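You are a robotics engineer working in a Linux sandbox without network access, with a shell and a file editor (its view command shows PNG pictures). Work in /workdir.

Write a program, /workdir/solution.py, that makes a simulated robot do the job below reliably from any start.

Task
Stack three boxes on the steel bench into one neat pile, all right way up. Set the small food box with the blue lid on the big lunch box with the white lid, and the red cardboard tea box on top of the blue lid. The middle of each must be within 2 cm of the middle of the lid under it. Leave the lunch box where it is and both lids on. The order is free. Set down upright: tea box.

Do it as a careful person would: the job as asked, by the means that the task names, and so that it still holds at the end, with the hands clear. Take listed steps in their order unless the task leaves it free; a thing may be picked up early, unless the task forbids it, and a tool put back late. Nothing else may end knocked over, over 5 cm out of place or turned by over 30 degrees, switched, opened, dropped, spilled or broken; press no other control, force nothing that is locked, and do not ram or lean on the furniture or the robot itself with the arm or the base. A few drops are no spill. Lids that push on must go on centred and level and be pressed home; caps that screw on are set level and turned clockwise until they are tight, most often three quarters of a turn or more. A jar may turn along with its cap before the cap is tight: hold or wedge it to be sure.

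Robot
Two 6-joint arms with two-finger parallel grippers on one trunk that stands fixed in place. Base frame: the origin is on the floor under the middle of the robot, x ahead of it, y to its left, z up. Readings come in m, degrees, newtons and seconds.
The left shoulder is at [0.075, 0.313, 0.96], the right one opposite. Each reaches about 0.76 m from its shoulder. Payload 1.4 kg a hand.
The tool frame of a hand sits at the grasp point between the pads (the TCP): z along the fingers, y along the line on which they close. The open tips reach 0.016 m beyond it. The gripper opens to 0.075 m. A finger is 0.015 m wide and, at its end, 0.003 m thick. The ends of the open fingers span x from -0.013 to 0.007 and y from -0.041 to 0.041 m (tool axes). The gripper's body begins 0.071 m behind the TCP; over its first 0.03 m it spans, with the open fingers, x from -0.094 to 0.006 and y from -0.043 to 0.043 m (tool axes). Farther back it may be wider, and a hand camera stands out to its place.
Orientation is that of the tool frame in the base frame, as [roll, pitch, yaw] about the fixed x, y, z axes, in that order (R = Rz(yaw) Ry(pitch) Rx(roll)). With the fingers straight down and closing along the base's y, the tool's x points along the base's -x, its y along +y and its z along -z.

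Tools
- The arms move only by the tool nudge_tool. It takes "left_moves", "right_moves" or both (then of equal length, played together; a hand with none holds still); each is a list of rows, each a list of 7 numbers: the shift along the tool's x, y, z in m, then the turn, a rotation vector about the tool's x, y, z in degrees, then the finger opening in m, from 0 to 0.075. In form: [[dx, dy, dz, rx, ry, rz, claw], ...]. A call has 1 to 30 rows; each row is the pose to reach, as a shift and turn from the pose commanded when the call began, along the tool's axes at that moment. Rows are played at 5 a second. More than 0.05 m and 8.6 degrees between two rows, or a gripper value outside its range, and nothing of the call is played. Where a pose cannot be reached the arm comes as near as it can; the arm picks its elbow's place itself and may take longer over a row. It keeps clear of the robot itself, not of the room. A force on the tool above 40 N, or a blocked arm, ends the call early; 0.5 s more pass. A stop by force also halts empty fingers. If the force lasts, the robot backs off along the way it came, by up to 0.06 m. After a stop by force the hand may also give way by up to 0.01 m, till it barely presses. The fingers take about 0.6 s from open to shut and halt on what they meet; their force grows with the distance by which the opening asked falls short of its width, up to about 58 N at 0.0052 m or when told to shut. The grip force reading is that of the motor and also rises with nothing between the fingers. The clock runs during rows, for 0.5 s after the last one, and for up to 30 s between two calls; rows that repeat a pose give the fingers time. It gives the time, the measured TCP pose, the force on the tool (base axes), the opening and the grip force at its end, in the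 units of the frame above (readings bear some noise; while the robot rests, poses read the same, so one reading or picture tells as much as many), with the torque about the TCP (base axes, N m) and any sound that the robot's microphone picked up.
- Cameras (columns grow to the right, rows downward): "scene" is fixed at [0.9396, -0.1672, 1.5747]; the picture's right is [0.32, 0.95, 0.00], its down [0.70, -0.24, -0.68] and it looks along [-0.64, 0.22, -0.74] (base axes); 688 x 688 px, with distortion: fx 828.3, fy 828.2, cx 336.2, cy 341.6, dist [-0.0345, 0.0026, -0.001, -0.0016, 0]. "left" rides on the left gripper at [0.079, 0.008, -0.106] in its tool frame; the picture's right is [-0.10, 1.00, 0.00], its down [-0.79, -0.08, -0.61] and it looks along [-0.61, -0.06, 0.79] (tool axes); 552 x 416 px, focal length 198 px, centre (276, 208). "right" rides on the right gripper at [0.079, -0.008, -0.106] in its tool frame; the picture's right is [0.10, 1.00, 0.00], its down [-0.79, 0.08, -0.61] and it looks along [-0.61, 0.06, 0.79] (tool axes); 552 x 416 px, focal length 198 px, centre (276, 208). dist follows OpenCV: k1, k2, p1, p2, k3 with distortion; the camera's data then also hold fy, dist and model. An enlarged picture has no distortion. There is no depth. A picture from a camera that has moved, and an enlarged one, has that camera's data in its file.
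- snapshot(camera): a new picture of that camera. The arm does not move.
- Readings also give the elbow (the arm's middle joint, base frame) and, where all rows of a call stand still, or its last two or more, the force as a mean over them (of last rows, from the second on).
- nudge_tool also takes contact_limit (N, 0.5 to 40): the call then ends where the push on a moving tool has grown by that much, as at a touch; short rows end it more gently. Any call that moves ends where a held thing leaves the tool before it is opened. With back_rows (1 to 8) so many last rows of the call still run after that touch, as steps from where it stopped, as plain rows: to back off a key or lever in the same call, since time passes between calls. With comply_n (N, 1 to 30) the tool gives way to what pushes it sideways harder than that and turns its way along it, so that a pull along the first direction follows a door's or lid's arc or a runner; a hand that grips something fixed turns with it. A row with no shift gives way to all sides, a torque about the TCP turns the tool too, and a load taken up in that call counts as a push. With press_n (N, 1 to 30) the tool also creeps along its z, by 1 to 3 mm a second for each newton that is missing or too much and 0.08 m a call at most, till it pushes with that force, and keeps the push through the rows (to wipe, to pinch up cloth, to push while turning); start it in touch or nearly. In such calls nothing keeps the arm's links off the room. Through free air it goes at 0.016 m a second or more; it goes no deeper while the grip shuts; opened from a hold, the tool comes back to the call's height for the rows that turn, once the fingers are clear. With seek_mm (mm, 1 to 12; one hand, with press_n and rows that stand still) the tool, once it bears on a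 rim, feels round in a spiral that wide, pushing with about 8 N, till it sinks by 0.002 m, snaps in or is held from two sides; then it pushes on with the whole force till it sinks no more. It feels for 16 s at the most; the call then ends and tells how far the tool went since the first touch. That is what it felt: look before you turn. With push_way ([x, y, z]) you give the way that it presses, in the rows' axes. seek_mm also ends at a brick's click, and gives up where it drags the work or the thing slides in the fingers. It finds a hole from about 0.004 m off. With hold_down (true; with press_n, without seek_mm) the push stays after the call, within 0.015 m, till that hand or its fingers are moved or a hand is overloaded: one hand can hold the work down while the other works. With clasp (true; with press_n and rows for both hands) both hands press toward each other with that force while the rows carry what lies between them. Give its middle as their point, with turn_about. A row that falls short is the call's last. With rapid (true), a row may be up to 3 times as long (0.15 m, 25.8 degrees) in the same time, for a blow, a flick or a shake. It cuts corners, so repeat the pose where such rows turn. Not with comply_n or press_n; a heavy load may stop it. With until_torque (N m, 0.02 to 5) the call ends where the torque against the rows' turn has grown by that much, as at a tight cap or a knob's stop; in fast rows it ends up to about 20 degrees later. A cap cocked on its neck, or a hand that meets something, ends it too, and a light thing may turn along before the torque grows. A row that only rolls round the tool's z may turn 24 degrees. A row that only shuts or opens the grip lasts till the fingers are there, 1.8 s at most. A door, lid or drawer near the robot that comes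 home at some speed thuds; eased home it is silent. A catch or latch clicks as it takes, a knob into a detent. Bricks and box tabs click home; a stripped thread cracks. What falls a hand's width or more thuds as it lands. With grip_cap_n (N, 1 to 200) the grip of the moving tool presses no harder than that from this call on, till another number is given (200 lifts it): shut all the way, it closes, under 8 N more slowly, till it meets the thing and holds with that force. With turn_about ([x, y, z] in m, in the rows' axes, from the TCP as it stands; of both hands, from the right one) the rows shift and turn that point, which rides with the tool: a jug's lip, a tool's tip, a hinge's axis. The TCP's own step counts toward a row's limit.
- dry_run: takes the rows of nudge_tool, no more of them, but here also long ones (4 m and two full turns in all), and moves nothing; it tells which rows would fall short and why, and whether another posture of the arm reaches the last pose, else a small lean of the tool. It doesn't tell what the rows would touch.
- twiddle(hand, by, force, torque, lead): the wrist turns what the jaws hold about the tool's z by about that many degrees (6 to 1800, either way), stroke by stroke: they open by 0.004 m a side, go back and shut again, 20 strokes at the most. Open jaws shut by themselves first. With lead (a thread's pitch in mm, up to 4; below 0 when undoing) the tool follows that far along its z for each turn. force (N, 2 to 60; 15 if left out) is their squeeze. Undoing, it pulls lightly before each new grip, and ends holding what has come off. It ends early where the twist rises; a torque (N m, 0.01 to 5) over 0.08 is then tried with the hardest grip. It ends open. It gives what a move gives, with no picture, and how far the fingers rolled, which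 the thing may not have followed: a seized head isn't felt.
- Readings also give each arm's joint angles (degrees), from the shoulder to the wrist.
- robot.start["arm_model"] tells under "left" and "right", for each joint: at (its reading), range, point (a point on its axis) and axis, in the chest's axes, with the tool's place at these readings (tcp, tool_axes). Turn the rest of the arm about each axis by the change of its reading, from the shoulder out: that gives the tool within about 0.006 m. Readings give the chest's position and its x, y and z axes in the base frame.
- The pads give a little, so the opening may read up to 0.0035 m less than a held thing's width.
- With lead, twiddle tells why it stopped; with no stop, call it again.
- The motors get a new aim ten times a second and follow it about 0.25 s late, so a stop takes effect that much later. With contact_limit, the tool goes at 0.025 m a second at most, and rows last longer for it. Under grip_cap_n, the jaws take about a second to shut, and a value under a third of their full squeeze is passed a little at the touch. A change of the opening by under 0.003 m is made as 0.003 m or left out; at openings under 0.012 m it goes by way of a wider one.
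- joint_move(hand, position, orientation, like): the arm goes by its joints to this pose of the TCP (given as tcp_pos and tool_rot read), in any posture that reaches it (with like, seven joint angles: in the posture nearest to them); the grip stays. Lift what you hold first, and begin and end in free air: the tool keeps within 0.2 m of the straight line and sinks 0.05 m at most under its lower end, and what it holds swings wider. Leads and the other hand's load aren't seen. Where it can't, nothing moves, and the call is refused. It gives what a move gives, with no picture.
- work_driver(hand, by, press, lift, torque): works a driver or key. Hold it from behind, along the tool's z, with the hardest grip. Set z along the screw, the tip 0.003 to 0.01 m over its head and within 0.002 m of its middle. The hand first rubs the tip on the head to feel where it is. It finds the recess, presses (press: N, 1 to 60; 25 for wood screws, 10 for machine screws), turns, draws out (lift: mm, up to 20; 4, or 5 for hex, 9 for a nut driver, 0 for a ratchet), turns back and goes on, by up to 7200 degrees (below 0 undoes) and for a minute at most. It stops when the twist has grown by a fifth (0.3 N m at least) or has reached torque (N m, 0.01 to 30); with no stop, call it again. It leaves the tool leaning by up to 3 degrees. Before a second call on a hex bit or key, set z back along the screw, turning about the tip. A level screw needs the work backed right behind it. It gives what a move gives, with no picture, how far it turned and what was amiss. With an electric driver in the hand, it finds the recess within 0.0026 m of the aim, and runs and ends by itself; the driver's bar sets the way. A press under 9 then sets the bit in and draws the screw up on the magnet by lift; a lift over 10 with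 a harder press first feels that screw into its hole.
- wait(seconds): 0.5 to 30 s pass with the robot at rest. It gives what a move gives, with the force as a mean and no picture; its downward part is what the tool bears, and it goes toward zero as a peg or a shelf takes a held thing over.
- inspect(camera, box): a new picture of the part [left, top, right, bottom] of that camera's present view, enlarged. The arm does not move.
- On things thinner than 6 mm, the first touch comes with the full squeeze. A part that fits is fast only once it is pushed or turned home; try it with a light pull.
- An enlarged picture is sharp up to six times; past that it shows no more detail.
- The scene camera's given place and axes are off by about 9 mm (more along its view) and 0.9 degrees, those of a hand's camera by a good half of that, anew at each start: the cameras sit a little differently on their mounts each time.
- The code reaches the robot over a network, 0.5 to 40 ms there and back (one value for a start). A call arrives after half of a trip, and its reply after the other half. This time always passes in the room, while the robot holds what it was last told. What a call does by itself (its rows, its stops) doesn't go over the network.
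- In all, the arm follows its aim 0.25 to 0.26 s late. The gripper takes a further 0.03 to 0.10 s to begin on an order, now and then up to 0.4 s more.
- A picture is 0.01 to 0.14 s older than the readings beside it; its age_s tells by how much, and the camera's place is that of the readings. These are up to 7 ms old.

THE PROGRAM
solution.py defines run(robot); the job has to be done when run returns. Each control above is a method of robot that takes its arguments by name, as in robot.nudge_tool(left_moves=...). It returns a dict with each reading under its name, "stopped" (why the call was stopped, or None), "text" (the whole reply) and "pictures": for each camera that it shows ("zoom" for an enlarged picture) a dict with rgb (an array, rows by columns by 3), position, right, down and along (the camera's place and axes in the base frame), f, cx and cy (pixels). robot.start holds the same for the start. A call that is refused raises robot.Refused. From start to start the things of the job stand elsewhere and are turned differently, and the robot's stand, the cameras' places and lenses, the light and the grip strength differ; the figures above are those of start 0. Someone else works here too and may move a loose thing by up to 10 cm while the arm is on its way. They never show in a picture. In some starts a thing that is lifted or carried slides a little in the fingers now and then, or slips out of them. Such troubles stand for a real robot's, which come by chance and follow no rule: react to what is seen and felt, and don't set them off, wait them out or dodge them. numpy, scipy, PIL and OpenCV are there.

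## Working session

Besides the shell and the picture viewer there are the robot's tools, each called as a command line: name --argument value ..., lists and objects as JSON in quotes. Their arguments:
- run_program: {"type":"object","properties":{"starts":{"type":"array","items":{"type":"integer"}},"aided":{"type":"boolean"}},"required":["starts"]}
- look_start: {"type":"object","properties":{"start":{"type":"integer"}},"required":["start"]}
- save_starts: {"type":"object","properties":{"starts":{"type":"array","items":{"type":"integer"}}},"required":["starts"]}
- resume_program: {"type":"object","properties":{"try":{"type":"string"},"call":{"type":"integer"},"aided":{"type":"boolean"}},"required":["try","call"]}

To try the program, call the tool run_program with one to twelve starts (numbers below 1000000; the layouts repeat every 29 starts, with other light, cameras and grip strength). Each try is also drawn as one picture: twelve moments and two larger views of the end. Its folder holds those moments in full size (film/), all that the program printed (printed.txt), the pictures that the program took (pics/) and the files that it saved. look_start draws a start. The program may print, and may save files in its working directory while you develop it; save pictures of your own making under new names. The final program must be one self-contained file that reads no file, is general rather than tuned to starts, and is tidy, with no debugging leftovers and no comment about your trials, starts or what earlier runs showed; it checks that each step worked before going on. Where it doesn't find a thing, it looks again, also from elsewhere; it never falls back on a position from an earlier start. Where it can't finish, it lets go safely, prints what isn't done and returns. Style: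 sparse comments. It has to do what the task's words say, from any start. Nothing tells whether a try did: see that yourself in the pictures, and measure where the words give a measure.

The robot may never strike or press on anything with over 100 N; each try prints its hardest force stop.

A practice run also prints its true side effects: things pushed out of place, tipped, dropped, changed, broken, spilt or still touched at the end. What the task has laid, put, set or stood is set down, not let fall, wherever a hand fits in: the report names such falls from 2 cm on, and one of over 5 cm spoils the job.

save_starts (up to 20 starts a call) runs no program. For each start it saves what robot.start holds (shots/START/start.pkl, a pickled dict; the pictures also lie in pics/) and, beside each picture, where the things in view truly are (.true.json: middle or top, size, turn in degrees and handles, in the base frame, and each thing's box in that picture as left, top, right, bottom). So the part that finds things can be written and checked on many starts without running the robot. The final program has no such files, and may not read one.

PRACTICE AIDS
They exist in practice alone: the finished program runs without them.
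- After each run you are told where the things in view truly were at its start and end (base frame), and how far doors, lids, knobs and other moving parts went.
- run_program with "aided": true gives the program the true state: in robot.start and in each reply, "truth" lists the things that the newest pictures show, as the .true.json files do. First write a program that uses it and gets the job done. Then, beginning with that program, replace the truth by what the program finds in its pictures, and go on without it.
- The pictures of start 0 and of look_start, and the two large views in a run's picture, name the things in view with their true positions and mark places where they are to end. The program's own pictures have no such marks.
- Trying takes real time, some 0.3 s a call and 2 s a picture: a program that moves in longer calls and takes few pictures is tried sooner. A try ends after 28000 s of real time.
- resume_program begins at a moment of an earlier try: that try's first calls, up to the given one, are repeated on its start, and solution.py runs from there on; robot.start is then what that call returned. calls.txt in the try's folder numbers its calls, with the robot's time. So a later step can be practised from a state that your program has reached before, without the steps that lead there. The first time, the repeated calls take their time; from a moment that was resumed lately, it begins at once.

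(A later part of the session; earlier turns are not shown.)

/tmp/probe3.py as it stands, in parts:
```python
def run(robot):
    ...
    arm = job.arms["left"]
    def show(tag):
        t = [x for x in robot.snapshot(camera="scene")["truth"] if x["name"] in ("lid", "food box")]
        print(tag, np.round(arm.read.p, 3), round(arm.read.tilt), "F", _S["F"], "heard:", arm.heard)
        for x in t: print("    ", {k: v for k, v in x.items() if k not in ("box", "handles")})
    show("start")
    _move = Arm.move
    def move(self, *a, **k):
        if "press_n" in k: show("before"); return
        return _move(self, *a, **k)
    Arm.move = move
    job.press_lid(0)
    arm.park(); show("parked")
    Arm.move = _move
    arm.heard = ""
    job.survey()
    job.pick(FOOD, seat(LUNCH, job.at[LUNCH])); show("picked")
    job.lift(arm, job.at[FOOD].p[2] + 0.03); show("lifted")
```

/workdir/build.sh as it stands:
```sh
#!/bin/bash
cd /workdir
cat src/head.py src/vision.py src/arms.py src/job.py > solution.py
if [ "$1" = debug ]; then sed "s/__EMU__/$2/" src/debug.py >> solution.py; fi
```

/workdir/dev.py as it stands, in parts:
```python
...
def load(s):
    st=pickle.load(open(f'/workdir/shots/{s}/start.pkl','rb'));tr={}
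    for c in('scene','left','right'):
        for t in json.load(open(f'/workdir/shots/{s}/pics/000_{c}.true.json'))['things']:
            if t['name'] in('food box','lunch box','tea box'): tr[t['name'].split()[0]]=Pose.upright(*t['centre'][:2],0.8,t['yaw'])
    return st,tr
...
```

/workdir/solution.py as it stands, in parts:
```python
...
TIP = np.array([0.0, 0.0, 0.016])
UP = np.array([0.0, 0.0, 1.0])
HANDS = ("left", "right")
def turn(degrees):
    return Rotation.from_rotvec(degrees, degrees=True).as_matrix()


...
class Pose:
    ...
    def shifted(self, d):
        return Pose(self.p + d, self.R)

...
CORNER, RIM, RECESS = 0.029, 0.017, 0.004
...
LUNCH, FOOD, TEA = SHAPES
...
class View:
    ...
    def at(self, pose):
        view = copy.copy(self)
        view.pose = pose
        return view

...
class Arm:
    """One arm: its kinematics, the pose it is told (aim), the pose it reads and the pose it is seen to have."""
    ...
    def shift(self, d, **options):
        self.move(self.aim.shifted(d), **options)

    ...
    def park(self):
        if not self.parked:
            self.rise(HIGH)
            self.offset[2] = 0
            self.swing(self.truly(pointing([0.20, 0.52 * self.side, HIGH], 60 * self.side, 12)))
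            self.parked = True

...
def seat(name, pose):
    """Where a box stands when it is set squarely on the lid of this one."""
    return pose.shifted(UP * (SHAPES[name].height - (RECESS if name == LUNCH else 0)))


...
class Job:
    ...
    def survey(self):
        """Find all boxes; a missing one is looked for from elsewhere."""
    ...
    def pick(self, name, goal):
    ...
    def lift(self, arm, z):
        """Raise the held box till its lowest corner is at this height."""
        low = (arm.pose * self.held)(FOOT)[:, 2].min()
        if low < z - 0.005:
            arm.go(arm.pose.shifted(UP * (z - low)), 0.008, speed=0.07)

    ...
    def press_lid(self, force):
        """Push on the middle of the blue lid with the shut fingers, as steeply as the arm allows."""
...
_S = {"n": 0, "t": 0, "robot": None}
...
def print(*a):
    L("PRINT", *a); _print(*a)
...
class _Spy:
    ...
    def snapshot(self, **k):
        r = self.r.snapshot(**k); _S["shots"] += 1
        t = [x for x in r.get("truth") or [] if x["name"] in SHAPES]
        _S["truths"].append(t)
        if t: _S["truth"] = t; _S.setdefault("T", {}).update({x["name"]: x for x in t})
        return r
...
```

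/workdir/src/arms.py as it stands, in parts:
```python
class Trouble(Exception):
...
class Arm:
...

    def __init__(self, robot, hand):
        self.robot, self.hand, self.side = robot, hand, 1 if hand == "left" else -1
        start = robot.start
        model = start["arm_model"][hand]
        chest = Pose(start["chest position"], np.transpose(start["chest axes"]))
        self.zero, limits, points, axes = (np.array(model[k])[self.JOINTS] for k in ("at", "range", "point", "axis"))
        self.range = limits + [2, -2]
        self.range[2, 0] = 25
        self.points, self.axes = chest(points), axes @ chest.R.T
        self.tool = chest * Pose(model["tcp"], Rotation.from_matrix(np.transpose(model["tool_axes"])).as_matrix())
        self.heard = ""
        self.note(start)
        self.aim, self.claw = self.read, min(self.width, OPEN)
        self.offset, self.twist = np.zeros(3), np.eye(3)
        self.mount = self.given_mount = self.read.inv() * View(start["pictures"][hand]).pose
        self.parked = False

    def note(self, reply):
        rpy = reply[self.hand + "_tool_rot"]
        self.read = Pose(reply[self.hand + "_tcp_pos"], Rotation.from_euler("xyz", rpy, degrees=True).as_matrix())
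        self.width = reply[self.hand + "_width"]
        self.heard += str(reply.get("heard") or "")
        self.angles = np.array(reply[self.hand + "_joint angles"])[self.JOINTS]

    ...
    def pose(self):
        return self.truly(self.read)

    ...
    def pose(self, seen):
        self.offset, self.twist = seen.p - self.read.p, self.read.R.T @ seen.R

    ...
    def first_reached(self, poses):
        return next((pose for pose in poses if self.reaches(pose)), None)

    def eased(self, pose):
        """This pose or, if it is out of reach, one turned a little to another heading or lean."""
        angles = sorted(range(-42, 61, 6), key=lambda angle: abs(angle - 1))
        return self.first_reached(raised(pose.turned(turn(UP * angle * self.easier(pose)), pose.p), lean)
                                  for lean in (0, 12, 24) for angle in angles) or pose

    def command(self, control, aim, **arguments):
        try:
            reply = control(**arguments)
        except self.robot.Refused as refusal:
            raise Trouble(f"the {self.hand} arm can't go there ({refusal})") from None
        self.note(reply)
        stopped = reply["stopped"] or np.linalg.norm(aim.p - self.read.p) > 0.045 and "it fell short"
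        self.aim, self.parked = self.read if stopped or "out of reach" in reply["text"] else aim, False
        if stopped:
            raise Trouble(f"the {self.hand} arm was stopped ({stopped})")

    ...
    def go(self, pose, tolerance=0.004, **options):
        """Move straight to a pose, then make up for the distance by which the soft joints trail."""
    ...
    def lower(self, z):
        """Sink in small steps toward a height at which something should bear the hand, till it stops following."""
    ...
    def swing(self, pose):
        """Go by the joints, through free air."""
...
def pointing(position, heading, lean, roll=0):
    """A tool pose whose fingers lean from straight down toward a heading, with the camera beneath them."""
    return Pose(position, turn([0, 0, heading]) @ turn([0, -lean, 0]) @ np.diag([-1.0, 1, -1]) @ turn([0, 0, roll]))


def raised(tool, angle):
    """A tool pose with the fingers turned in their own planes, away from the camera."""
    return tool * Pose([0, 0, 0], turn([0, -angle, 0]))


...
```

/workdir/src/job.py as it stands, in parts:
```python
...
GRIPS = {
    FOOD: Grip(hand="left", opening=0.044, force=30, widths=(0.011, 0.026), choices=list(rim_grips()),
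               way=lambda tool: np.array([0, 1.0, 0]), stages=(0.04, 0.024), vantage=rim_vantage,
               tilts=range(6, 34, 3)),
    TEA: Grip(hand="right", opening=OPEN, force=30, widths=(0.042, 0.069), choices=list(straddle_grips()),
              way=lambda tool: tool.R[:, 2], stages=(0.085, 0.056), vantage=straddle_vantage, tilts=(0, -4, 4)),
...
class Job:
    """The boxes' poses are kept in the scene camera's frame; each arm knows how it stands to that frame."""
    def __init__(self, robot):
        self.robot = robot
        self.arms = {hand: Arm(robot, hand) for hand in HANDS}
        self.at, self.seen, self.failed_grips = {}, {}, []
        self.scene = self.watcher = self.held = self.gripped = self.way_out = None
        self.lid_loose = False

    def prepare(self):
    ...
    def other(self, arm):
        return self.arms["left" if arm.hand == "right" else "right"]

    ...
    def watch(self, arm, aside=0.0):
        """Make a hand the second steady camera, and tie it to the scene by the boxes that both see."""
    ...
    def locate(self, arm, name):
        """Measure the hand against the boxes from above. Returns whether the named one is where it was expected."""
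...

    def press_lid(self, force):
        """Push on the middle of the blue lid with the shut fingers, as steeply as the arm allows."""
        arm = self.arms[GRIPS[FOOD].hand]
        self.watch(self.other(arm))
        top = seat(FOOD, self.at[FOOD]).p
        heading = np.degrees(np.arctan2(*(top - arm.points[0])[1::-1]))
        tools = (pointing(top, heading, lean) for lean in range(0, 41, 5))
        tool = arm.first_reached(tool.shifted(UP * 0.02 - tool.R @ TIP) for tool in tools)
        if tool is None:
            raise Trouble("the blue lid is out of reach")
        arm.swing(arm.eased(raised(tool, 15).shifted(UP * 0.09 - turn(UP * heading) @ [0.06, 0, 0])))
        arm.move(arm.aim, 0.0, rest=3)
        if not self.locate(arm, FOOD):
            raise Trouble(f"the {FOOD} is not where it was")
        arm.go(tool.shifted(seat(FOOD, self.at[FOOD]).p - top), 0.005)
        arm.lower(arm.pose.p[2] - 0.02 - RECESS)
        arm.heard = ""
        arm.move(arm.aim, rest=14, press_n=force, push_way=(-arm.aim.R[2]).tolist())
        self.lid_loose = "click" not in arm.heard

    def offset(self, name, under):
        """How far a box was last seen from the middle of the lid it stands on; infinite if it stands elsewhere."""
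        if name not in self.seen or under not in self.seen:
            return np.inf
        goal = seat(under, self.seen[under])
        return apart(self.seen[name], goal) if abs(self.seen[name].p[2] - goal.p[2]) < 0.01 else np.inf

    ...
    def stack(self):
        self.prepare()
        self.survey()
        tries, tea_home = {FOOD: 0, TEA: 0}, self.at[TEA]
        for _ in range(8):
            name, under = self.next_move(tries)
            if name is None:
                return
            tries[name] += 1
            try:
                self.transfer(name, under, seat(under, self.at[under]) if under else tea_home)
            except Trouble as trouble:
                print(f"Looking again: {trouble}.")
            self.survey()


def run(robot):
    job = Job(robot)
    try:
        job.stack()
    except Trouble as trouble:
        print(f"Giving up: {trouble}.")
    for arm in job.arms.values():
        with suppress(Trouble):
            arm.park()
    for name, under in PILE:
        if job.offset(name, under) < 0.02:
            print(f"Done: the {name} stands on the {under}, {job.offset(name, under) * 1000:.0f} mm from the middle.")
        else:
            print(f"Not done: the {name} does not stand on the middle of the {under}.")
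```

resume_program --try "033_start5023" --call 63 --aided true

```text
start 5023: the program ran to its end; ended at 123 s after 58 calls; force stops 0; side effects: food box is still touched; food box/cap is still touched; picture: runs/048_start5023/film.png
truly, at the start (base frame, m): food box middle [0.48, 0.22, 0.83], turned -90.0 degrees; lid middle [0.49, -0.01, 0.861], turned -90.0 degrees; tea box middle [0.426, -0.291, 0.839], turned 0.0 degrees; lid middle [0.48, 0.22, 0.859], turned -90.0 degrees; lunch box middle [0.49, -0.01, 0.831], turned -90.0 degrees; mug middle [0.65, -0.125, 0.847], turned -70.0 degrees
truly, at the end (base frame, m): food box middle [0.508, -0.01, 0.936], turned -90.0 degrees; lid middle [0.492, -0.01, 0.861], turned -90.0 degrees; tea box middle [0.426, -0.291, 0.839], turned 0.0 degrees; lid middle [0.512, -0.014, 0.966], turned -91.0 degrees; lunch box middle [0.492, -0.01, 0.831], turned -90.0 degrees; mug middle [0.65, -0.125, 0.847], turned -70.0 degrees; mug middle [0.71, -0.01, 0.847], turned -120.0 degrees; tumbler middle [0.65, -0.25, 0.846], turned -90.0 degrees; toaster cancel button middle [0.75, -0.18, 0.838], slid to -0.0 (shut 0.0, open 0.002); handleless tea cup middle [0.805, -0.055, 0.839], turned -90.0 degrees; handleless tea cup middle [0.635, -0.335, 0.839], turned -90.0 degrees; toaster browning dial middle [0.747, -0.24, 0.838], turned to 100.0 degrees (shut 0.0, open 250.0); dish brush middle [0.74, 0.23, 0.82], turned 0.0 degrees; toaster lever middle [0.856, -0.21, 0.926], slid to -0.0 (shut 0.0, open 0.076)
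truly, parts that move: toaster cancel button slides from 0 (shut) to 2 (open) mm: -0 at the start, -0 to -0 on the way, -0 at the end; toaster browning dial turns from 0 (shut) to 250 (open) degrees: 100 at the start, 100 to 100 on the way, 100 at the end; top bench unit drawer slides from 0 (shut) to 605 (open) mm: 0 at the start, 0 to 0 on the way, 0 at the end; kettle switch turns from 0 (shut) to 14 (open) degrees: 0 at the start, 0 to 0 on the way, 0 at the end; toaster lever slides from 0 (shut) to 76 (open) mm: -0 at the start, -0 to -0 on the way, -0 at the end
start [0.2   0.522 1.041] 168 F [-1.2, -1.4, -2.4] heard: 
     {'name': 'food box', 'centre': [0.494, -0.01, 0.896], 'size': [0.162, 0.09, 0.061], 'yaw': -90.0, 'tilt': 0, 'foot_top_z': [0.866, 0.927]}
     {'name': 'lid', 'centre': [0.49, -0.01, 0.861], 'size': [0.2, 0.135, 0.017], 'yaw': -90.0, 'tilt': 0, 'foot_top_z': [0.853, 0.87]}
     {'name': 'lid', 'centre': [0.494, -0.01, 0.927], 'size': [0.17, 0.098, 0.017], 'yaw': -90.0, 'tilt': 0, 'foot_top_z': [0.918, 0.935]}
before [ 0.489 -0.025  0.964] 149 F [4.9, -4.2, 4.4] heard: 
     {'name': 'food box', 'centre': [0.494, -0.011, 0.896], 'size': [0.162, 0.09, 0.061], 'yaw': -90.0, 'tilt': 0, 'foot_top_z': [0.866, 0.927]}
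     {'name': 'lid', 'centre': [0.49, -0.01, 0.861], 'size': [0.2, 0.135, 0.017], 'yaw': -90.0, 'tilt': 0, 'foot_top_z': [0.853, 0.87]}
     {'name': 'lid', 'centre': [0.494, -0.01, 0.927], 'size': [0.17, 0.098, 0.017], 'yaw': -90.0, 'tilt': 0, 'foot_top_z': [0.918, 0.935]}
parked [0.201 0.523 1.04 ] 168 F [4.5, 3.7, 4.1] heard: 
     {'name': 'food box', 'centre': [0.494, -0.011, 0.896], 'size': [0.162, 0.09, 0.061], 'yaw': -90.0, 'tilt': 0, 'foot_top_z': [0.866, 0.927]}
     {'name': 'lid', 'centre': [0.49, -0.01, 0.861], 'size': [0.2, 0.135, 0.017], 'yaw': -90.0, 'tilt': 0, 'foot_top_z': [0.853, 0.87]}
     {'name': 'lid', 'centre': [0.494, -0.01, 0.927], 'size': [0.17, 0.098, 0.017], 'yaw': -90.0, 'tilt': 0, 'foot_top_z': [0.918, 0.935]}
picked [ 0.436 -0.025  0.965] 95 F [-0.2, -0.3, 0.1] heard: 
     {'name': 'food box', 'centre': [0.511, -0.012, 0.902], 'size': [0.162, 0.09, 0.061], 'yaw': -90.0, 'tilt': 5, 'foot_top_z': [0.864, 0.939]}
     {'name': 'lid', 'centre': [0.492, -0.01, 0.861], 'size': [0.2, 0.135, 0.017], 'yaw': -90.0, 'tilt': 0, 'foot_top_z': [0.853, 0.87]}
     {'name': 'lid', 'centre': [0.513, -0.014, 0.932], 'size': [0.17, 0.098, 0.017], 'yaw': -90.0, 'tilt': 5, 'foot_top_z': [0.916, 0.948]}
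lifted [ 0.438 -0.025  1.006] 98 F [-0.8, -0.6, -4.0] heard: 
     {'name': 'food box', 'centre': [0.508, -0.01, 0.936], 'size': [0.162, 0.09, 0.061], 'yaw': -90.0, 'tilt': 10, 'foot_top_z': [0.891, 0.981]}
     {'name': 'lid', 'centre': [0.492, -0.01, 0.861], 'size': [0.2, 0.135, 0.017], 'yaw': -90.0, 'tilt': 0, 'foot_top_z': [0.853, 0.87]}
     {'name': 'lid', 'centre': [0.512, -0.014, 0.966], 'size': [0.17, 0.098, 0.017], 'yaw': -91.0, 'tilt': 10, 'foot_top_z': [0.941, 0.99]}
```

```bash
cd /workdir && python - <<'E'
import re
s=open('/tmp/probe2.py').read()
i=s.index('    def show(tag):')
s=s[:i]+'''    def show(tag):
        t = [x for x in robot.snapshot(camera="scene")["truth"] if x["name"] in ("lid", "food box")]
        print(tag, np.round(arm.read.p, 4), round(arm.read.tilt), "lag", np.round((arm.aim.p - arm.read.p) * 1000), "F", _S["F"], "heard:", arm.heard, [(x["centre"], x["yaw"], x["tilt"]) for x in t])
    show("start")
    _move = Arm.move
    def move(self, *a, **k):
        if "press_n" in k:
            show("before")
            for i in range(10):
                if "snap" in arm.heard: break
                self.shift(-UP * 0.004, speed=0.02); show("step")
            return
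        return _move(self, *a, **k)
    Arm.move = move
    job.press_lid(0)
    arm.park(); show("parked")
    Arm.move = _move
    arm.heard = ""
    job.survey()
    job.pick(FOOD, seat(LUNCH, job.at[LUNCH])); show("picked")
    job.lift(arm, job.at[FOOD].p[2] + 0.03); show("lifted")
'''
open('/tmp/probe3.py','w').write(s)
E
./build.sh debug; sed -i 's/^        arm.heard = ""$/        pass/' solution.py; cat /tmp/probe3.py >> solution.py
```

```text
(no output)
```

resume_program --try "033_start5023" --call 63 --aided true

```text
start 5023: the program ran to its end; ended at 125 s after 58 calls; force stops 0; side effects: food box is still touched; food box/cap is still touched; picture: runs/049_start5023/film.png
truly, at the start (base frame, m): food box middle [0.48, 0.22, 0.83], turned -90.0 degrees; lid middle [0.49, -0.01, 0.861], turned -90.0 degrees; tea box middle [0.426, -0.291, 0.839], turned 0.0 degrees; lid middle [0.48, 0.22, 0.859], turned -90.0 degrees; lunch box middle [0.49, -0.01, 0.831], turned -90.0 degrees; mug middle [0.65, -0.125, 0.847], turned -70.0 degrees
truly, at the end (base frame, m): food box middle [0.507, -0.011, 0.937], turned -90.0 degrees; lid middle [0.491, -0.01, 0.861], turned -90.0 degrees; tea box middle [0.426, -0.291, 0.839], turned 0.0 degrees; lid middle [0.511, -0.014, 0.967], turned -90.0 degrees; lunch box middle [0.491, -0.01, 0.831], turned -90.0 degrees; mug middle [0.65, -0.125, 0.847], turned -70.0 degrees; mug middle [0.71, -0.01, 0.847], turned -120.0 degrees; tumbler middle [0.65, -0.25, 0.846], turned -90.0 degrees; toaster cancel button middle [0.75, -0.18, 0.838], slid to -0.0 (shut 0.0, open 0.002); handleless tea cup middle [0.805, -0.055, 0.839], turned -90.0 degrees; handleless tea cup middle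 [0.635, -0.335, 0.839], turned -90.0 degrees; toaster browning dial middle [0.747, -0.24, 0.838], turned to 100.0 degrees (shut 0.0, open 250.0); dish brush middle [0.74, 0.23, 0.82], turned 0.0 degrees; toaster lever middle [0.856, -0.21, 0.926], slid to -0.0 (shut 0.0, open 0.076)
truly, parts that move: toaster cancel button slides from 0 (shut) to 2 (open) mm: -0 at the start, -0 to -0 on the way, -0 at the end; toaster browning dial turns from 0 (shut) to 250 (open) degrees: 100 at the start, 100 to 100 on the way, 100 at the end; top bench unit drawer slides from 0 (shut) to 605 (open) mm: 0 at the start, 0 to 0 on the way, 0 at the end; kettle switch turns from 0 (shut) to 14 (open) degrees: 0 at the start, 0 to 0 on the way, 0 at the end; toaster lever slides from 0 (shut) to 76 (open) mm: -0 at the start, -0 to -0 on the way, -0 at the end
start [0.201 0.523 1.041] 168 lag [-1. -3. -1.] F [-0.9, -1.0, -1.7] heard:  [([0.494, -0.01, 0.896], -90.0, 0), ([0.49, -0.01, 0.861], -90.0, 0), ([0.494, -0.01, 0.927], -90.0, 0)]
before [ 0.489 -0.023  0.964] 149 lag [-0. -0. -5.] F [5.7, -3.8, 4.3] heard: snap [([0.494, -0.011, 0.896], -90.0, 0), ([0.49, -0.01, 0.861], -90.0, 0), ([0.494, -0.01, 0.927], -90.0, 0)]
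parked [0.203 0.525 1.044] 167 lag [-3. -5. -4.] F [4.2, 4.7, 4.1] heard: snap [([0.494, -0.011, 0.896], -90.0, 0), ([0.49, -0.01, 0.861], -90.0, 0), ([0.494, -0.011, 0.927], -90.0, 0)]
picked [ 0.435 -0.028  0.966] 95 lag [ 1. -0. -9.] F [-1.3, 0.0, 1.4] heard:  [([0.51, -0.013, 0.902], -89.0, 5), ([0.491, -0.01, 0.861], -90.0, 0), ([0.512, -0.015, 0.932], -90.0, 5)]
lifted [ 0.436 -0.028  1.007] 98 lag [ 2. -1. 21.] F [-0.1, -1.2, -5.3] heard:  [([0.507, -0.011, 0.937], -90.0, 10), ([0.491, -0.01, 0.861], -90.0, 0), ([0.511, -0.014, 0.967], -90.0, 10)]
```

```bash
cd /workdir && grep -a heard runs/048_start5023/log.txt | cut -c1-120; cat ed.py; python - <<'E'
import re
def sub(path, a, b):
    s = open(path).read(); assert s.count(a) == 1, (a, s.count(a)); open(path, 'w').write(s.replace(a, b))
A, J = 'src/arms.py', 'src/job.py'
sub(A, "    def __init__(self, robot, hand):\n", "    def __init__(self, robot, hand, sounds):\n")
sub(A, '        self.heard = ""\n', '        self.sounds = sounds\n')
sub(A, '        self.heard += str(reply.get("heard") or "")\n', '')
sub(A, "        self.note(reply)\n", '        self.note(reply)\n        self.sounds.append(str(reply.get("heard")))\n')
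sub(J, "        self.robot = robot\n        self.arms = {hand: Arm(robot, hand) for hand in HANDS}\n",
       "        self.robot, self.sounds = robot, []\n        self.arms = {hand: Arm(robot, hand, self.sounds) for hand in HANDS}\n")
sub(J, "        self.lid_loose = False\n", "")
s = open(J).read()
i, j = s.index("    def press_lid("), s.index("    def offset(")
s = s[:i] + '''    def lid_loose(self):
        heard = " ".join(self.sounds)
        return heard.rfind("pop") > heard.rfind("snap")

    def press_lid(self):
        """Push on the middle of the blue lid with the shut fingers till it snaps home."""
        arm = self.arms[GRIPS[FOOD].hand]
        self.watch(self.other(arm))
        top = seat(FOOD, self.at[FOOD]).p
        heading = np.degrees(np.arctan2(*(top - arm.points[0])[1::-1]))
        steepest = arm.first_reached(pointing(top + UP * 0.035, heading, lean) for lean in range(0, 41, 5))
        if steepest is None:
            raise Trouble("the blue lid is out of reach")
        tool = raised(steepest, 10)
        try:
            arm.swing(arm.eased(raised(tool, 10).shifted(UP * 0.09 - turn(UP * heading) @ [0.06, 0, 0])))
            arm.move(arm.aim, 0.0, rest=3)
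            if not self.locate(arm, FOOD):
                raise Trouble(f"the {FOOD} is not where it was")
            arm.go(Pose(seat(FOOD, self.at[FOOD]).p + UP * 0.02 - tool.R @ TIP, tool.R), 0.005)
            arm.lower(arm.pose.p[2] - 0.02 - RECESS)
            for _ in range(4):
                if self.lid_loose():
                    arm.shift(-UP * 0.004, speed=0.02)
        finally:
            arm.park()

''' + s[j:]
open(J, 'w').write(s)
sub(J, '''                print(f"Looking again: {trouble}.")
            self.survey()
''', '''                print(f"Looking again: {trouble}.")
            self.survey()
            if name == FOOD and self.lid_loose():
                with suppress(Trouble):
                    self.press_lid()
                self.survey()
''')
sub(J, '''            print(f"Not done: the {name} does not stand on the middle of the {under}.")
''', '''            print(f"Not done: the {name} does not stand on the middle of the {under}.")
    if job.lid_loose():
        print("Not done: a lid came loose and has not snapped home again.")
''')
E
cat > /tmp/force_press.py <<'E'

_transfer2 = Job.transfer
def _with_pop(self, name, under, goal):
    r = _transfer2(self, name, under, goal)
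    if name == FOOD and not _S.get("popped"):
        _S["popped"] = True; self.sounds.append("pop")
    return r
Job.transfer = _with_pop
_press = Job.press_lid
def _pressed(self):
    def show(tag):
        t = [x for x in self.robot.snapshot(camera="scene")["truth"] if x["name"] in ("lunch box", "food box")]
        print(tag, [(x["centre"], x["yaw"]) for x in t])
    show("before press")
    try: _press(self)
    except Trouble as e: print("press trouble", e)
    finally: show("after press")
    raise SystemExit
Job.press_lid = _pressed
_run3 = run
def run(robot):
    try: _run3(robot)
    except SystemExit: pass
E
./build.sh debug; cat /tmp/force_press.py >> solution.py; python -c "import solution"; grep -l "food box middle" /dev/null; python - <<'E'
import json,glob,re
for d in sorted(glob.glob('/workdir/shots/*'), key=lambda s:int(s.split('/')[-1]) if s.split('/')[-1].isdigit() else -1):
    n=d.split('/')[-1]
    if not n.isdigit() or int(n)>28: continue
    f=glob.glob(d+'/**/*scene*.true.json', recursive=True)
    if not f: continue
    t=json.load(open(f[0])); t=t if isinstance(t,list) else t.get('things',t)
    print(n, [(x['centre'][:2]) for x in t if x['name']=='lunch box'], end='; ')
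E
```

```text
  77.8 PRINT start [0.2   0.522 1.041] 168 F [-1.2, -1.4, -2.4] heard: 
  93.1 TEXT heard: snap ['heard'] snap
  95.1 PRINT before [ 0.489 -0.025  0.964] 149 F [4.9, -4.2, 4.4] heard: 
  98.9 PRINT parked [0.201 0.523 1.04 ] 168 F [4.5, 3.7, 4.1] heard: 
 120.3 PRINT picked [ 0.436 -0.025  0.965] 95 F [-0.2, -0.3, 0.1] heard: 
 123.1 PRINT lifted [ 0.438 -0.025  1.006] 98 F [-0.8, -0.6, -4.0] heard: 
def sub(path,old,new,count=1):
    s=open(path).read(); assert s.count(old)>=1,(path,old); open(path,'w').write(s.replace(old,new,count))
def between(path,a,b,new):
    s=open(path).read(); i=s.index(a); j=s.index(b,i) if b else len(s); open(path,'w').write(s[:i]+new+s[j:])
H,V,A,J='src/head.py','src/vision.py','src/arms.py','src/job.py'
0 [[0.49, -0.01]]; 1 [[0.49, -0.01]]; 2 [[0.44, -0.01]]; 3 [[0.49, -0.01]]; 4 [[0.49, -0.01]]; 5 [[0.44, -0.01]]; 6 [[0.49, -0.01]]; 7 [[0.49, -0.01]]; 8 [[0.49, 0.04]]; 9 [[0.49, 0.04]]; 10 [[0.49, 0.04]]; 11 [[0.44, -0.01]]; 12 [[0.54, 0.04]]; 13 [[0.44, -0.01]]; 14 [[0.49, -0.01]]; 15 [[0.49, 0.04]]; 16 [[0.49, -0.01]]; 17 [[0.54, 0.04]]; 18 [[0.49, 0.04]]; 19 [[0.44, -0.01]]; 20 [[0.44, -0.01]]; 21 [[0.49, -0.01]]; 23 [[0.49, -0.06]]; 24 [[0.49, -0.01]]; 25 [[0.49, 0.04]]; 27 [[0.44, -0.06]]; 28 [[0.49, -0.06]]; 
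```

run_program --starts '[0,2,12,23,27,8]' --aided true

```text
start 0: the program ran to its end; ended at 92 s after 81 calls; force stops 0; side effects: none; picture: runs/050_start0/film.png
truly, at the start (base frame, m): food box middle [0.48, 0.22, 0.83], turned -90.0 degrees; lid middle [0.49, -0.01, 0.861], turned -90.0 degrees; tea box middle [0.509, -0.169, 0.839], turned 0.0 degrees; lid middle [0.48, 0.22, 0.859], turned -90.0 degrees; lunch box middle [0.49, -0.01, 0.831], turned -90.0 degrees; mug middle [0.65, -0.125, 0.847], turned -70.0 degrees
truly, at the end (base frame, m): food box middle [0.507, -0.019, 0.896], turned -90.0 degrees; lid middle [0.491, -0.01, 0.861], turned -90.0 degrees; tea box middle [0.509, -0.169, 0.839], turned 0.0 degrees; lid middle [0.507, -0.019, 0.925], turned -90.0 degrees; lunch box middle [0.491, -0.01, 0.831], turned -90.0 degrees; mug middle [0.65, -0.125, 0.847], turned -70.0 degrees; tumbler middle [0.65, -0.25, 0.846], turned -90.0 degrees; handleless tea cup middle [0.635, -0.335, 0.839], turned -90.0 degrees
truly, parts that move: top bench unit drawer slides from 0 (shut) to 605 (open) mm: 0 at the start, 0 to 0 on the way, 0 at the end; kettle switch turns from 0 (shut) to 14 (open) degrees: 0 at the start, 0 to 0 on the way, 0 at the end; toaster browning dial turns from 0 (shut) to 250 (open) degrees: 100 at the start, 100 to 100 on the way, 100 at the end; toaster lever slides from 0 (shut) to 76 (open) mm: -0 at the start, -0 to -0 on the way, -0 at the end; kettle lid turns from 0 (shut) to 82 (open) degrees: -0 at the start, -0 to -0 on the way, -0 at the end
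before press [([0.497, -0.012, 0.896], -90.0), ([0.49, -0.01, 0.831], -90.0)]
after press [([0.507, -0.019, 0.896], -90.0), ([0.491, -0.01, 0.831], -90.0)]

start 2: the program ran to its end; ended at 89 s after 84 calls; force stops 0; side effects: none; picture: runs/050_start2/film.png
truly, at the start (base frame, m): food box middle [0.43, 0.22, 0.83], turned -90.0 degrees; lid middle [0.44, -0.01, 0.861], turned -90.0 degrees; tea box middle [0.407, -0.264, 0.839], turned 0.0 degrees; lid middle [0.43, 0.22, 0.859], turned -90.0 degrees; lunch box middle [0.44, -0.01, 0.831], turned -90.0 degrees; mug middle [0.6, -0.125, 0.847], turned -70.0 degrees; tumbler middle [0.6, -0.25, 0.846], turned -90.0 degrees; handleless tea cup middle [0.585, -0.335, 0.839], turned -90.0 degrees
truly, at the end (base frame, m): food box middle [0.442, -0.009, 0.896], turned -87.0 degrees; lid middle [0.441, -0.011, 0.861], turned -90.0 degrees; tea box middle [0.407, -0.264, 0.839], turned 0.0 degrees; lid middle [0.442, -0.009, 0.925], turned -87.0 degrees; lunch box middle [0.441, -0.011, 0.831], turned -90.0 degrees; mug middle [0.6, -0.125, 0.847], turned -70.0 degrees; tumbler middle [0.6, -0.25, 0.846], turned -90.0 degrees; handleless tea cup middle [0.585, -0.335, 0.839], turned -90.0 degrees; toaster cancel button middle [0.7, -0.18, 0.838], slid to -0.0 (shut 0.0, open 0.002); mug middle [0.66, -0.01, 0.847], turned -120.0 degrees; toaster browning dial middle [0.696, -0.24, 0.838], turned to 100.0 degrees (shut 0.0, open 250.0); teapot lid middle [0.62, -0.458, 0.903], turned 80.0 degrees
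truly, parts that move: toaster cancel button slides from 0 (shut) to 2 (open) mm: -0 at the start, -0 to -0 on the way, -0 at the end; toaster browning dial turns from 0 (shut) to 250 (open) degrees: 100 at the start, 100 to 100 on the way, 100 at the end; top bench unit drawer slides from 0 (shut) to 605 (open) mm: 0 at the start, 0 to 0 on the way, 0 at the end; kettle switch turns from 0 (shut) to 14 (open) degrees: 0 at the start, 0 to 0 on the way, 0 at the end
before press [([0.439, -0.007, 0.896], -87.0), ([0.44, -0.01, 0.831], -90.0)]
after press [([0.442, -0.009, 0.896], -87.0), ([0.441, -0.011, 0.831], -90.0)]

start 12: the program ran to its end; ended at 88 s after 82 calls; force stops 0; side effects: none; picture: runs/050_start12/film.png
truly, at the start (base frame, m): food box middle [0.53, 0.27, 0.83], turned -90.0 degrees; lid middle [0.54, 0.04, 0.861], turned -90.0 degrees; tea box middle [0.49, -0.176, 0.839], turned 0.0 degrees; lid middle [0.53, 0.27, 0.859], turned -90.0 degrees; handleless tea cup middle [0.685, -0.285, 0.839], turned -90.0 degrees; tumbler middle [0.7, -0.2, 0.846], turned -90.0 degrees; teapot lid middle [0.72, -0.408, 0.903], turned 80.0 degrees; teapot middle [0.72, -0.41, 0.847], turned 80.0 degrees; lunch box middle [0.54, 0.04, 0.831], turned -90.0 degrees; mug middle [0.7, -0.075, 0.847], turned -70.0 degrees
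truly, at the end (base frame, m): food box middle [0.559, 0.031, 0.896], turned -90.0 degrees; lid middle [0.54, 0.04, 0.861], turned -90.0 degrees; tea box middle [0.49, -0.176, 0.839], turned 0.0 degrees; lid middle [0.559, 0.031, 0.925], turned -90.0 degrees; lunch box middle [0.54, 0.04, 0.831], turned -90.0 degrees; mug middle [0.7, -0.075, 0.847], turned -70.0 degrees; tumbler middle [0.7, -0.2, 0.846], turned -90.0 degrees; handleless tea cup middle [0.685, -0.285, 0.839], turned -90.0 degrees; toaster browning dial middle [0.797, -0.19, 0.838], turned to 100.0 degrees (shut 0.0, open 250.0); mug middle [0.76, 0.04, 0.847], turned -120.0 degrees; teapot lid middle [0.72, -0.408, 0.903], turned 80.0 degrees
truly, parts that move: top bench unit drawer slides from 0 (shut) to 605 (open) mm: 0 at the start, 0 to 0 on the way, 0 at the end; second bench unit drawer slides from 0 (shut) to 605 (open) mm: 0 at the start, 0 to 0 on the way, 0 at the end; toaster browning dial turns from 0 (shut) to 250 (open) degrees: 100 at the start, 100 to 100 on the way, 100 at the end; kettle switch turns from 0 (shut) to 14 (open) degrees: 0 at the start, 0 to 0 on the way, 0 at the end; toaster lever slides from 0 (shut) to 76 (open) mm: -0 at the start, -0 to -0 on the way, -0 at the end; kettle lid turns from 0 (shut) to 82 (open) degrees: -0 at the start, -0 to -0 on the way, -0 at the end
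before press [([0.545, 0.039, 0.896], -90.0), ([0.54, 0.04, 0.831], -90.0)]
after press [([0.559, 0.031, 0.896], -90.0), ([0.54, 0.04, 0.831], -90.0)]

start 23: the program ran to its end; ended at 86 s after 83 calls; force stops 0; side effects: none; picture: runs/050_start23/film.png
truly, at the start (base frame, m): food box middle [0.48, 0.17, 0.83], turned -90.0 degrees; lid middle [0.49, -0.06, 0.861], turned -90.0 degrees; tea box middle [0.398, -0.254, 0.839], turned 0.0 degrees; lid middle [0.48, 0.17, 0.859], turned -90.0 degrees; lunch box middle [0.49, -0.06, 0.831], turned -90.0 degrees; mug middle [0.65, -0.175, 0.847], turned -70.0 degrees
truly, at the end (base frame, m): food box middle [0.488, -0.06, 0.896], turned -88.0 degrees; lid middle [0.49, -0.06, 0.861], turned -90.0 degrees; tea box middle [0.398, -0.254, 0.839], turned 0.0 degrees; lid middle [0.488, -0.06, 0.925], turned -88.0 degrees; lunch box middle [0.49, -0.06, 0.831], turned -90.0 degrees; mug middle [0.65, -0.175, 0.847], turned -70.0 degrees; tumbler middle [0.65, -0.3, 0.846], turned -90.0 degrees; handleless tea cup middle [0.635, -0.385, 0.839], turned -90.0 degrees
truly, parts that move: toaster cancel button slides from 0 (shut) to 2 (open) mm: -0 at the start, -0 to -0 on the way, -0 at the end; top bench unit drawer slides from 0 (shut) to 605 (open) mm: 0 at the start, 0 to 0 on the way, 0 at the end; second bench unit drawer slides from 0 (shut) to 605 (open) mm: 0 at the start, 0 to 0 on the way, 0 at the end; kettle switch turns from 0 (shut) to 14 (open) degrees: 0 at the start, 0 to 0 on the way, 0 at the end; toaster browning dial turns from 0 (shut) to 250 (open) degrees: 100 at the start, 100 to 100 on the way, 100 at the end; toaster lever slides from 0 (shut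) to 76 (open) mm: -0 at the start, -0 to -0 on the way, -0 at the end
before press [([0.488, -0.06, 0.896], -88.0), ([0.49, -0.06, 0.831], -90.0)]
after press [([0.488, -0.06, 0.896], -88.0), ([0.49, -0.06, 0.831], -90.0)]

start 27: the program ran to its end; ended at 84 s after 80 calls; force stops 0; side effects: none; picture: runs/050_start27/film.png
truly, at the start (base frame, m): food box middle [0.43, 0.17, 0.83], turned -90.0 degrees; lid middle [0.44, -0.06, 0.861], turned -90.0 degrees; tea box middle [0.396, -0.387, 0.839], turned 0.0 degrees; lid middle [0.43, 0.17, 0.859], turned -90.0 degrees; lunch box middle [0.44, -0.06, 0.831], turned -90.0 degrees; mug middle [0.6, -0.175, 0.847], turned -70.0 degrees; tumbler middle [0.6, -0.3, 0.846], turned -90.0 degrees; handleless tea cup middle [0.585, -0.385, 0.839], turned -90.0 degrees; mug middle [0.66, -0.06, 0.847], turned -120.0 degrees; sponge middle [0.62, 0.265, 0.816]
truly, at the end (base frame, m): food box middle [0.454, -0.072, 0.896], turned -90.0 degrees; lid middle [0.44, -0.06, 0.861], turned -90.0 degrees; tea box middle [0.396, -0.387, 0.839], turned 0.0 degrees; lid middle [0.454, -0.072, 0.925], turned -90.0 degrees; lunch box middle [0.44, -0.06, 0.831], turned -90.0 degrees; mug middle [0.6, -0.175, 0.847], turned -70.0 degrees; tumbler middle [0.6, -0.3, 0.846], turned -90.0 degrees; handleless tea cup middle [0.585, -0.385, 0.839], turned -90.0 degrees; mug middle [0.66, -0.06, 0.847], turned -120.0 degrees; toaster browning dial middle [0.696, -0.29, 0.838], turned to 100.0 degrees (shut 0.0, open 250.0)
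truly, parts that move: top bench unit drawer slides from 0 (shut) to 605 (open) mm: 0 at the start, 0 to 0 on the way, 0 at the end; kettle switch turns from 0 (shut) to 14 (open) degrees: 0 at the start, 0 to 0 on the way, 0 at the end; second bench unit drawer slides from 0 (shut) to 605 (open) mm: 0 at the start, 0 to 0 on the way, 0 at the end; toaster browning dial turns from 0 (shut) to 250 (open) degrees: 100 at the start, 100 to 100 on the way, 100 at the end; toaster lever slides from 0 (shut) to 76 (open) mm: -0 at the start, -0 to -0 on the way, -0 at the end; kettle lid turns from 0 (shut) to 82 (open) degrees: -0 at the start, -0 to -0 on the way, -0 at the end
before press [([0.444, -0.062, 0.896], -90.0), ([0.44, -0.06, 0.831], -90.0)]
after press [([0.454, -0.072, 0.896], -90.0), ([0.44, -0.06, 0.831], -90.0)]

start 8: the program ran to its end; ended at 94 s after 90 calls; force stops 0; side effects: none; picture: runs/050_start8/film.png
truly, at the start (base frame, m): food box middle [0.48, 0.27, 0.83], turned -90.0 degrees; lid middle [0.49, 0.04, 0.861], turned -90.0 degrees; tea box middle [0.481, -0.25, 0.839], turned 0.0 degrees; lid middle [0.48, 0.27, 0.859], turned -90.0 degrees; handleless tea cup middle [0.635, -0.285, 0.839], turned -90.0 degrees; tumbler middle [0.65, -0.2, 0.846], turned -90.0 degrees; teapot lid middle [0.67, -0.408, 0.903], turned 80.0 degrees; teapot middle [0.67, -0.41, 0.847], turned 80.0 degrees; lunch box middle [0.49, 0.04, 0.831], turned -90.0 degrees; mug middle [0.65, -0.075, 0.847], turned -70.0 degrees
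truly, at the end (base frame, m): food box middle [0.5, 0.035, 0.896], turned -87.0 degrees; lid middle [0.492, 0.039, 0.861], turned -90.0 degrees; tea box middle [0.481, -0.25, 0.839], turned 0.0 degrees; lid middle [0.5, 0.035, 0.925], turned -87.0 degrees; lunch box middle [0.492, 0.039, 0.831], turned -90.0 degrees; mug middle [0.65, -0.075, 0.847], turned -70.0 degrees; tumbler middle [0.65, -0.2, 0.846], turned -90.0 degrees; handleless tea cup middle [0.635, -0.285, 0.839], turned -90.0 degrees; toaster cancel button middle [0.75, -0.13, 0.838], slid to -0.0 (shut 0.0, open 0.002); toaster browning dial middle [0.747, -0.19, 0.838], turned to 100.0 degrees (shut 0.0, open 250.0); teapot lid middle [0.67, -0.408, 0.903], turned 80.0 degrees; mug middle [0.71, 0.04, 0.847], turned -120.0 degrees
truly, parts that move: toaster browning dial turns from 0 (shut) to 250 (open) degrees: 100 at the start, 100 to 100 on the way, 100 at the end; toaster cancel button slides from 0 (shut) to 2 (open) mm: -0 at the start, -0 to -0 on the way, -0 at the end; top bench unit drawer slides from 0 (shut) to 605 (open) mm: 0 at the start, 0 to 0 on the way, 0 at the end; kettle switch turns from 0 (shut) to 14 (open) degrees: 0 at the start, 0 to 0 on the way, 0 at the end
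before press [([0.49, 0.041, 0.896], -87.0), ([0.49, 0.04, 0.831], -90.0)]
after press [([0.5, 0.035, 0.896], -87.0), ([0.492, 0.039, 0.831], -90.0)]
```

```bash
cd /workdir && for s in 23 0 2 12; do echo == $s; awk '/before press/{f=1} f' runs/050_start$s/log.txt | grep -av "track\|true" | cut -c1-170; done
```

```text
== 23
  63.9 PRINT before press [([0.488, -0.06, 0.896], -88.0), ([0.49, -0.06, 0.831], -90.0)]
  63.9 watch right True err [ -9. -12.  -4.] [-0.4  0.6 -1.2]
  69.1   align True own 0.75 [0.62 0.76 0.67] #10 0.6s
  69.1 locate food box [ 0.487 -0.071  0.866] y-87.8 t0.0 True err [-3. -8. -3.] [0.1 1.  3.1]
  71.9   go l 1 calls [ 0.479 -0.064  0.968] miss [-1.  1. -3.] lag [-0. -1. -3.] w 0.0 F [-4.0, 4.3, -1.0]
  71.9   lower to 0.9438
  73.6     shift [ -0.  -0. -18.] -> [479.5 -64.2 953.3] lag [-1. -0. -7.] F [2.8, -0.6, 2.6] read z 0.9566 tilt 133.4 w 0.0000 T [0.04, 0.15, -0.03]
  74.7     shift [-0. -0. -4.] -> [479.9 -64.6 949.1] lag [-1. -0. -7.] F [0.0, -0.1, 1.3] read z 0.9524 tilt 133.4 w 0.0000 T [0.0, 0.05, -0.01]
  75.8     shift [-0. -0. -4.] -> [480.4 -65.2 946.3] lag [-1.  1. -8.] F [2.3, -1.0, 2.5] read z 0.9496 tilt 133.0 w 0.0000 T [0.03, 0.11, -0.01]
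  76.9     shift [-0. -0. -4.] -> [482.5 -67.3 945.9] lag [ -4.   3. -11.] F [2.1, -1.5, 1.5] read z 0.9492 tilt 132.0 w 0.0000 T [0.03, 0.09, -0.04]
  77.8     shift [-0. -0. -4.] -> [483.6 -68.1 945.7] lag [ -5.   3. -15.] F [0.8, -1.3, 2.9] read z 0.9490 tilt 131.6 w 0.0000 T [-0.01, 0.11, 0.0]
  78.9     shift [-0. -0. -4.] -> [485.3 -69.6 945.5] lag [ -6.   5. -19.] F [1.7, 0.6, 4.1] read z 0.9488 tilt 130.8 w 0.0000 T [0.08, 0.09, -0.04]
  80.0     shift [-0. -0. -4.] -> [486.7 -70.5 945.1] lag [ -8.   6. -23.] F [0.6, 0.3, 4.0] read z 0.9484 tilt 130.2 w 0.0000 T [0.02, 0.09, -0.03]
  81.1     shift [-0. -0. -4.] -> [487.9 -71.6 944.9] lag [ -9.   7. -26.] F [1.1, -0.6, 4.9] read z 0.9482 tilt 129.7 w 0.0000 T [0.04, 0.07, -0.02]
  82.2     shift [-0. -0. -4.] -> [489.7 -72.8 944.7] lag [-11.   8. -30.] F [0.0, 1.1, 4.2] read z 0.9480 tilt 128.9 w 0.0000 T [0.05, 0.08, 0.0]
  86.1 PRINT after press [([0.488, -0.06, 0.896], -88.0), ([0.49, -0.06, 0.831], -90.0)]
== 0
  68.1 PRINT before press [([0.497, -0.012, 0.896], -90.0), ([0.49, -0.01, 0.831], -90.0)]
  68.1 watch right True err [-12.  -7.   8.] [-2.6 -4.6  2.1]
  74.9   align True own 0.74 [0.67 0.74 0.51] #10 0.6s
  74.9 locate food box [ 0.493 -0.028  0.866] y-89.1 t0.0 True err [ -7. -15.  -4.] [-0.1  0.   2.5]
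  77.8   go l 1 calls [ 0.485 -0.022  0.968] miss [-1.  0. -2.] lag [ 0. -1. -3.] w 0.0 F [-4.2, 3.4, -1.7]
  77.8   lower to 0.9439
  79.5     shift [ -0.  -0. -18.] -> [485.5 -23.3 954.5] lag [ 0. -0. -8.] F [0.3, -0.4, 2.6] read z 0.9581 tilt 139.5 w 0.0000 T [0.03, 0.1, -0.03]
  80.7     shift [-0. -0. -5.] -> [485.6 -23.1 950.7] lag [-0. -0. -9.] F [-0.4, 0.0, 2.5] read z 0.9543 tilt 139.5 w 0.0000 T [0.02, 0.07, -0.03]
  81.8     shift [-0. -0. -4.] -> [485.7 -23.8 946.9] lag [-0.  0. -9.] F [-1.5, -0.4, 1.5] read z 0.9505 tilt 139.3 w 0.0000 T [-0.03, 0.07, -0.02]
  82.7     shift [-0. -0. -4.] -> [486.7 -24.5 945.6] lag [ -1.   1. -12.] F [1.7, -0.6, 3.2] read z 0.9492 tilt 138.9 w 0.0000 T [0.04, 0.13, -0.02]
  83.8     shift [-0. -0. -4.] -> [488.6 -25.6 945.5] lag [ -3.   2. -15.] F [1.2, 0.0, 4.3] read z 0.9491 tilt 138.4 w 0.0000 T [-0.01, 0.12, -0.02]
  84.8     shift [-0. -0. -4.] -> [490.8 -27.3 945.1] lag [ -5.   4. -19.] F [1.6, -1.7, 5.4] read z 0.9487 tilt 137.4 w 0.0000 T [0.07, 0.11, -0.01]
  85.7     shift [-0. -0. -4.] -> [492.9 -28.8 945. ] lag [ -7.   5. -23.] F [1.3, -0.9, 6.2] read z 0.9486 tilt 136.7 w 0.0000 T [0.07, 0.1, -0.01]
  86.8     shift [-0. -0. -4.] -> [495.1 -30.5 944.5] lag [-10.   7. -26.] F [1.9, -1.0, 6.9] read z 0.9481 tilt 135.8 w 0.0000 T [0.05, 0.11, 0.0]
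  87.8     shift [-0. -0. -4.] -> [496.9 -31.8 944.5] lag [-11.   8. -30.] F [2.6, -1.5, 7.3] read z 0.9481 tilt 135.0 w 0.0000 T [0.05, 0.12, 0.02]
  91.7 PRINT after press [([0.507, -0.019, 0.896], -90.0), ([0.491, -0.01, 0.831], -90.0)]
== 2
  67.2 PRINT before press [([0.439, -0.007, 0.896], -87.0), ([0.44, -0.01, 0.831], -90.0)]
  67.2 watch right True err [-15.   5.  -4.] [ 1.7  1.6 -0.4]
  72.4   align True own 0.82 [0.85 0.82 0.63] #10 0.5s
  72.4 locate food box [0.432 0.002 0.866] y-88.6 t0.0 True err [-10.  16.  -6.] [ 0.2  2.1 -1. ]
  75.2   go l 1 calls [0.426 0.006 0.971] miss [ 1.  0. -2.] lag [ 1. -1. -3.] w 0.0 F [-3.9, 4.1, -2.8]
  75.2   lower to 0.9466
  77.0     shift [ -0.  -0. -18.] -> [428.2   3.5 955.1] lag [-1.  1. -6.] F [-0.2, 0.4, 1.7] read z 0.9615 tilt 152.2 w 0.0000 T [0.02, 0.07, -0.06]
  77.9     shift [-0. -0. -4.] -> [427.9   3.9 949.3] lag [-1.  1. -4.] F [1.6, -1.9, 2.7] read z 0.9557 tilt 152.4 w 0.0000 T [0.04, 0.07, -0.02]
  78.8     shift [-0. -0. -4.] -> [428.1   3.4 946.7] lag [-1.  1. -6.] F [3.5, -3.1, 4.5] read z 0.9531 tilt 152.3 w 0.0000 T [0.08, 0.11, 0.0]
  80.0     shift [-0. -0. -4.] -> [428.1   3.1 946.4] lag [-1.  1. -9.] F [3.9, -2.3, 5.9] read z 0.9528 tilt 152.1 w 0.0000 T [0.07, 0.11, -0.06]
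  81.1     shift [-0. -0. -4.] -> [428.1   3.1 946.1] lag [ -1.   1. -13.] F [2.4, -1.2, 7.1] read z 0.9525 tilt 151.6 w 0.0000 T [0.07, 0.17, -0.05]
  82.1     shift [-0. -0. -4.] -> [428.5   3.4 946. ] lag [ -1.   1. -17.] F [2.4, -2.0, 6.8] read z 0.9524 tilt 151.2 w 0.0000 T [0.11, 0.18, -0.05]
  83.2     shift [-0. -0. -4.] -> [428.8   3.2 945.8] lag [ -1.   1. -21.] F [2.1, -1.2, 7.3] read z 0.9522 tilt 150.7 w 0.0000 T [0.11, 0.14, 0.0]
  84.1     shift [-0. -0. -4.] -> [429.2   3.1 945.5] lag [ -2.   1. -24.] F [1.7, -1.3, 10.0] read z 0.9519 tilt 150.3 w 0.0000 T [0.12, 0.14, -0.03]
  85.1     shift [-0. -0. -4.] -> [430.1   2.9 945.2] lag [ -3.   2. -28.] F [2.6, -2.1, 10.6] read z 0.9516 tilt 150.1 w 0.0000 T [0.14, 0.16, -0.02]
  89.0 PRINT after press [([0.442, -0.009, 0.896], -87.0), ([0.441, -0.011, 0.831], -90.0)]
== 12
  66.2 PRINT before press [([0.545, 0.039, 0.896], -90.0), ([0.54, 0.04, 0.831], -90.0)]
  66.2 watch right True err [-8. -2. -6.] [ 0.4  3.8 -4.3]
  71.3   align True own 0.74 [0.25 0.74 0.72] #10 0.6s
  71.3 locate food box [0.547 0.043 0.866] y-90.6 t0.0 True err [-4.  1.  9.] [ 2.6 -2.4 -2.9]
  74.2   go l 1 calls [0.539 0.044 0.968] miss [-1.  3. -2.] lag [ 2.  2. -3.] w 0.0 F [-5.0, 2.0, -2.7]
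  74.2   lower to 0.9443
  75.9     shift [ -0.  -0. -18.] -> [539.5  45.3 954.2] lag [ 1.  1. -7.] F [0.1, -1.3, 1.4] read z 0.9454 tilt 141.8 w 0.0000 T [0.06, 0.06, 0.04]
  76.8     shift [-0. -0. -4.] -> [539.5  45.5 951.4] lag [ 1.  1. -8.] F [-0.5, -1.1, 2.4] read z 0.9426 tilt 141.7 w 0.0000 T [0.05, 0.11, 0.03]
  77.8     shift [-0. -0. -4.] -> [540.3  45.1 948.6] lag [ -0.   2. -10.] F [1.2, -0.6, 2.1] read z 0.9398 tilt 141.5 w 0.0000 T [0.06, 0.06, 0.05]
  78.7     shift [-0. -0. -4.] -> [542.2  44.2 948.4] lag [ -2.   2. -13.] F [0.6, -0.7, 3.0] read z 0.9396 tilt 140.9 w 0.0000 T [0.08, 0.1, 0.01]
  79.8     shift [-0. -0. -4.] -> [544.9  43.  948. ] lag [ -5.   4. -17.] F [1.9, -1.8, 4.3] read z 0.9392 tilt 140.0 w 0.0000 T [0.05, 0.08, 0.03]
  80.7     shift [-0. -0. -4.] -> [547.1  41.6 947.6] lag [ -7.   5. -21.] F [1.9, -1.6, 5.6] read z 0.9388 tilt 139.3 w 0.0000 T [0.06, 0.04, 0.03]
  81.7     shift [-0. -0. -4.] -> [549.7  39.9 947.1] lag [-10.   7. -24.] F [3.4, -1.8, 5.4] read z 0.9383 tilt 138.3 w 0.0000 T [0.0, 0.05, 0.02]
  82.8     shift [-0. -0. -4.] -> [551.2  39.2 946.8] lag [-11.   7. -28.] F [2.3, -1.9, 5.9] read z 0.9380 tilt 137.9 w 0.0000 T [0.0, 0.05, -0.01]
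  83.7     shift [-0. -0. -4.] -> [555.8  36.7 946.4] lag [-16.  10. -31.] F [1.3, -0.1, 5.0] read z 0.9376 tilt 136.3 w 0.0000 T [-0.06, 0.04, 0.04]
  87.6 PRINT after press [([0.559, 0.031, 0.896], -90.0), ([0.54, 0.04, 0.831], -90.0)]
```

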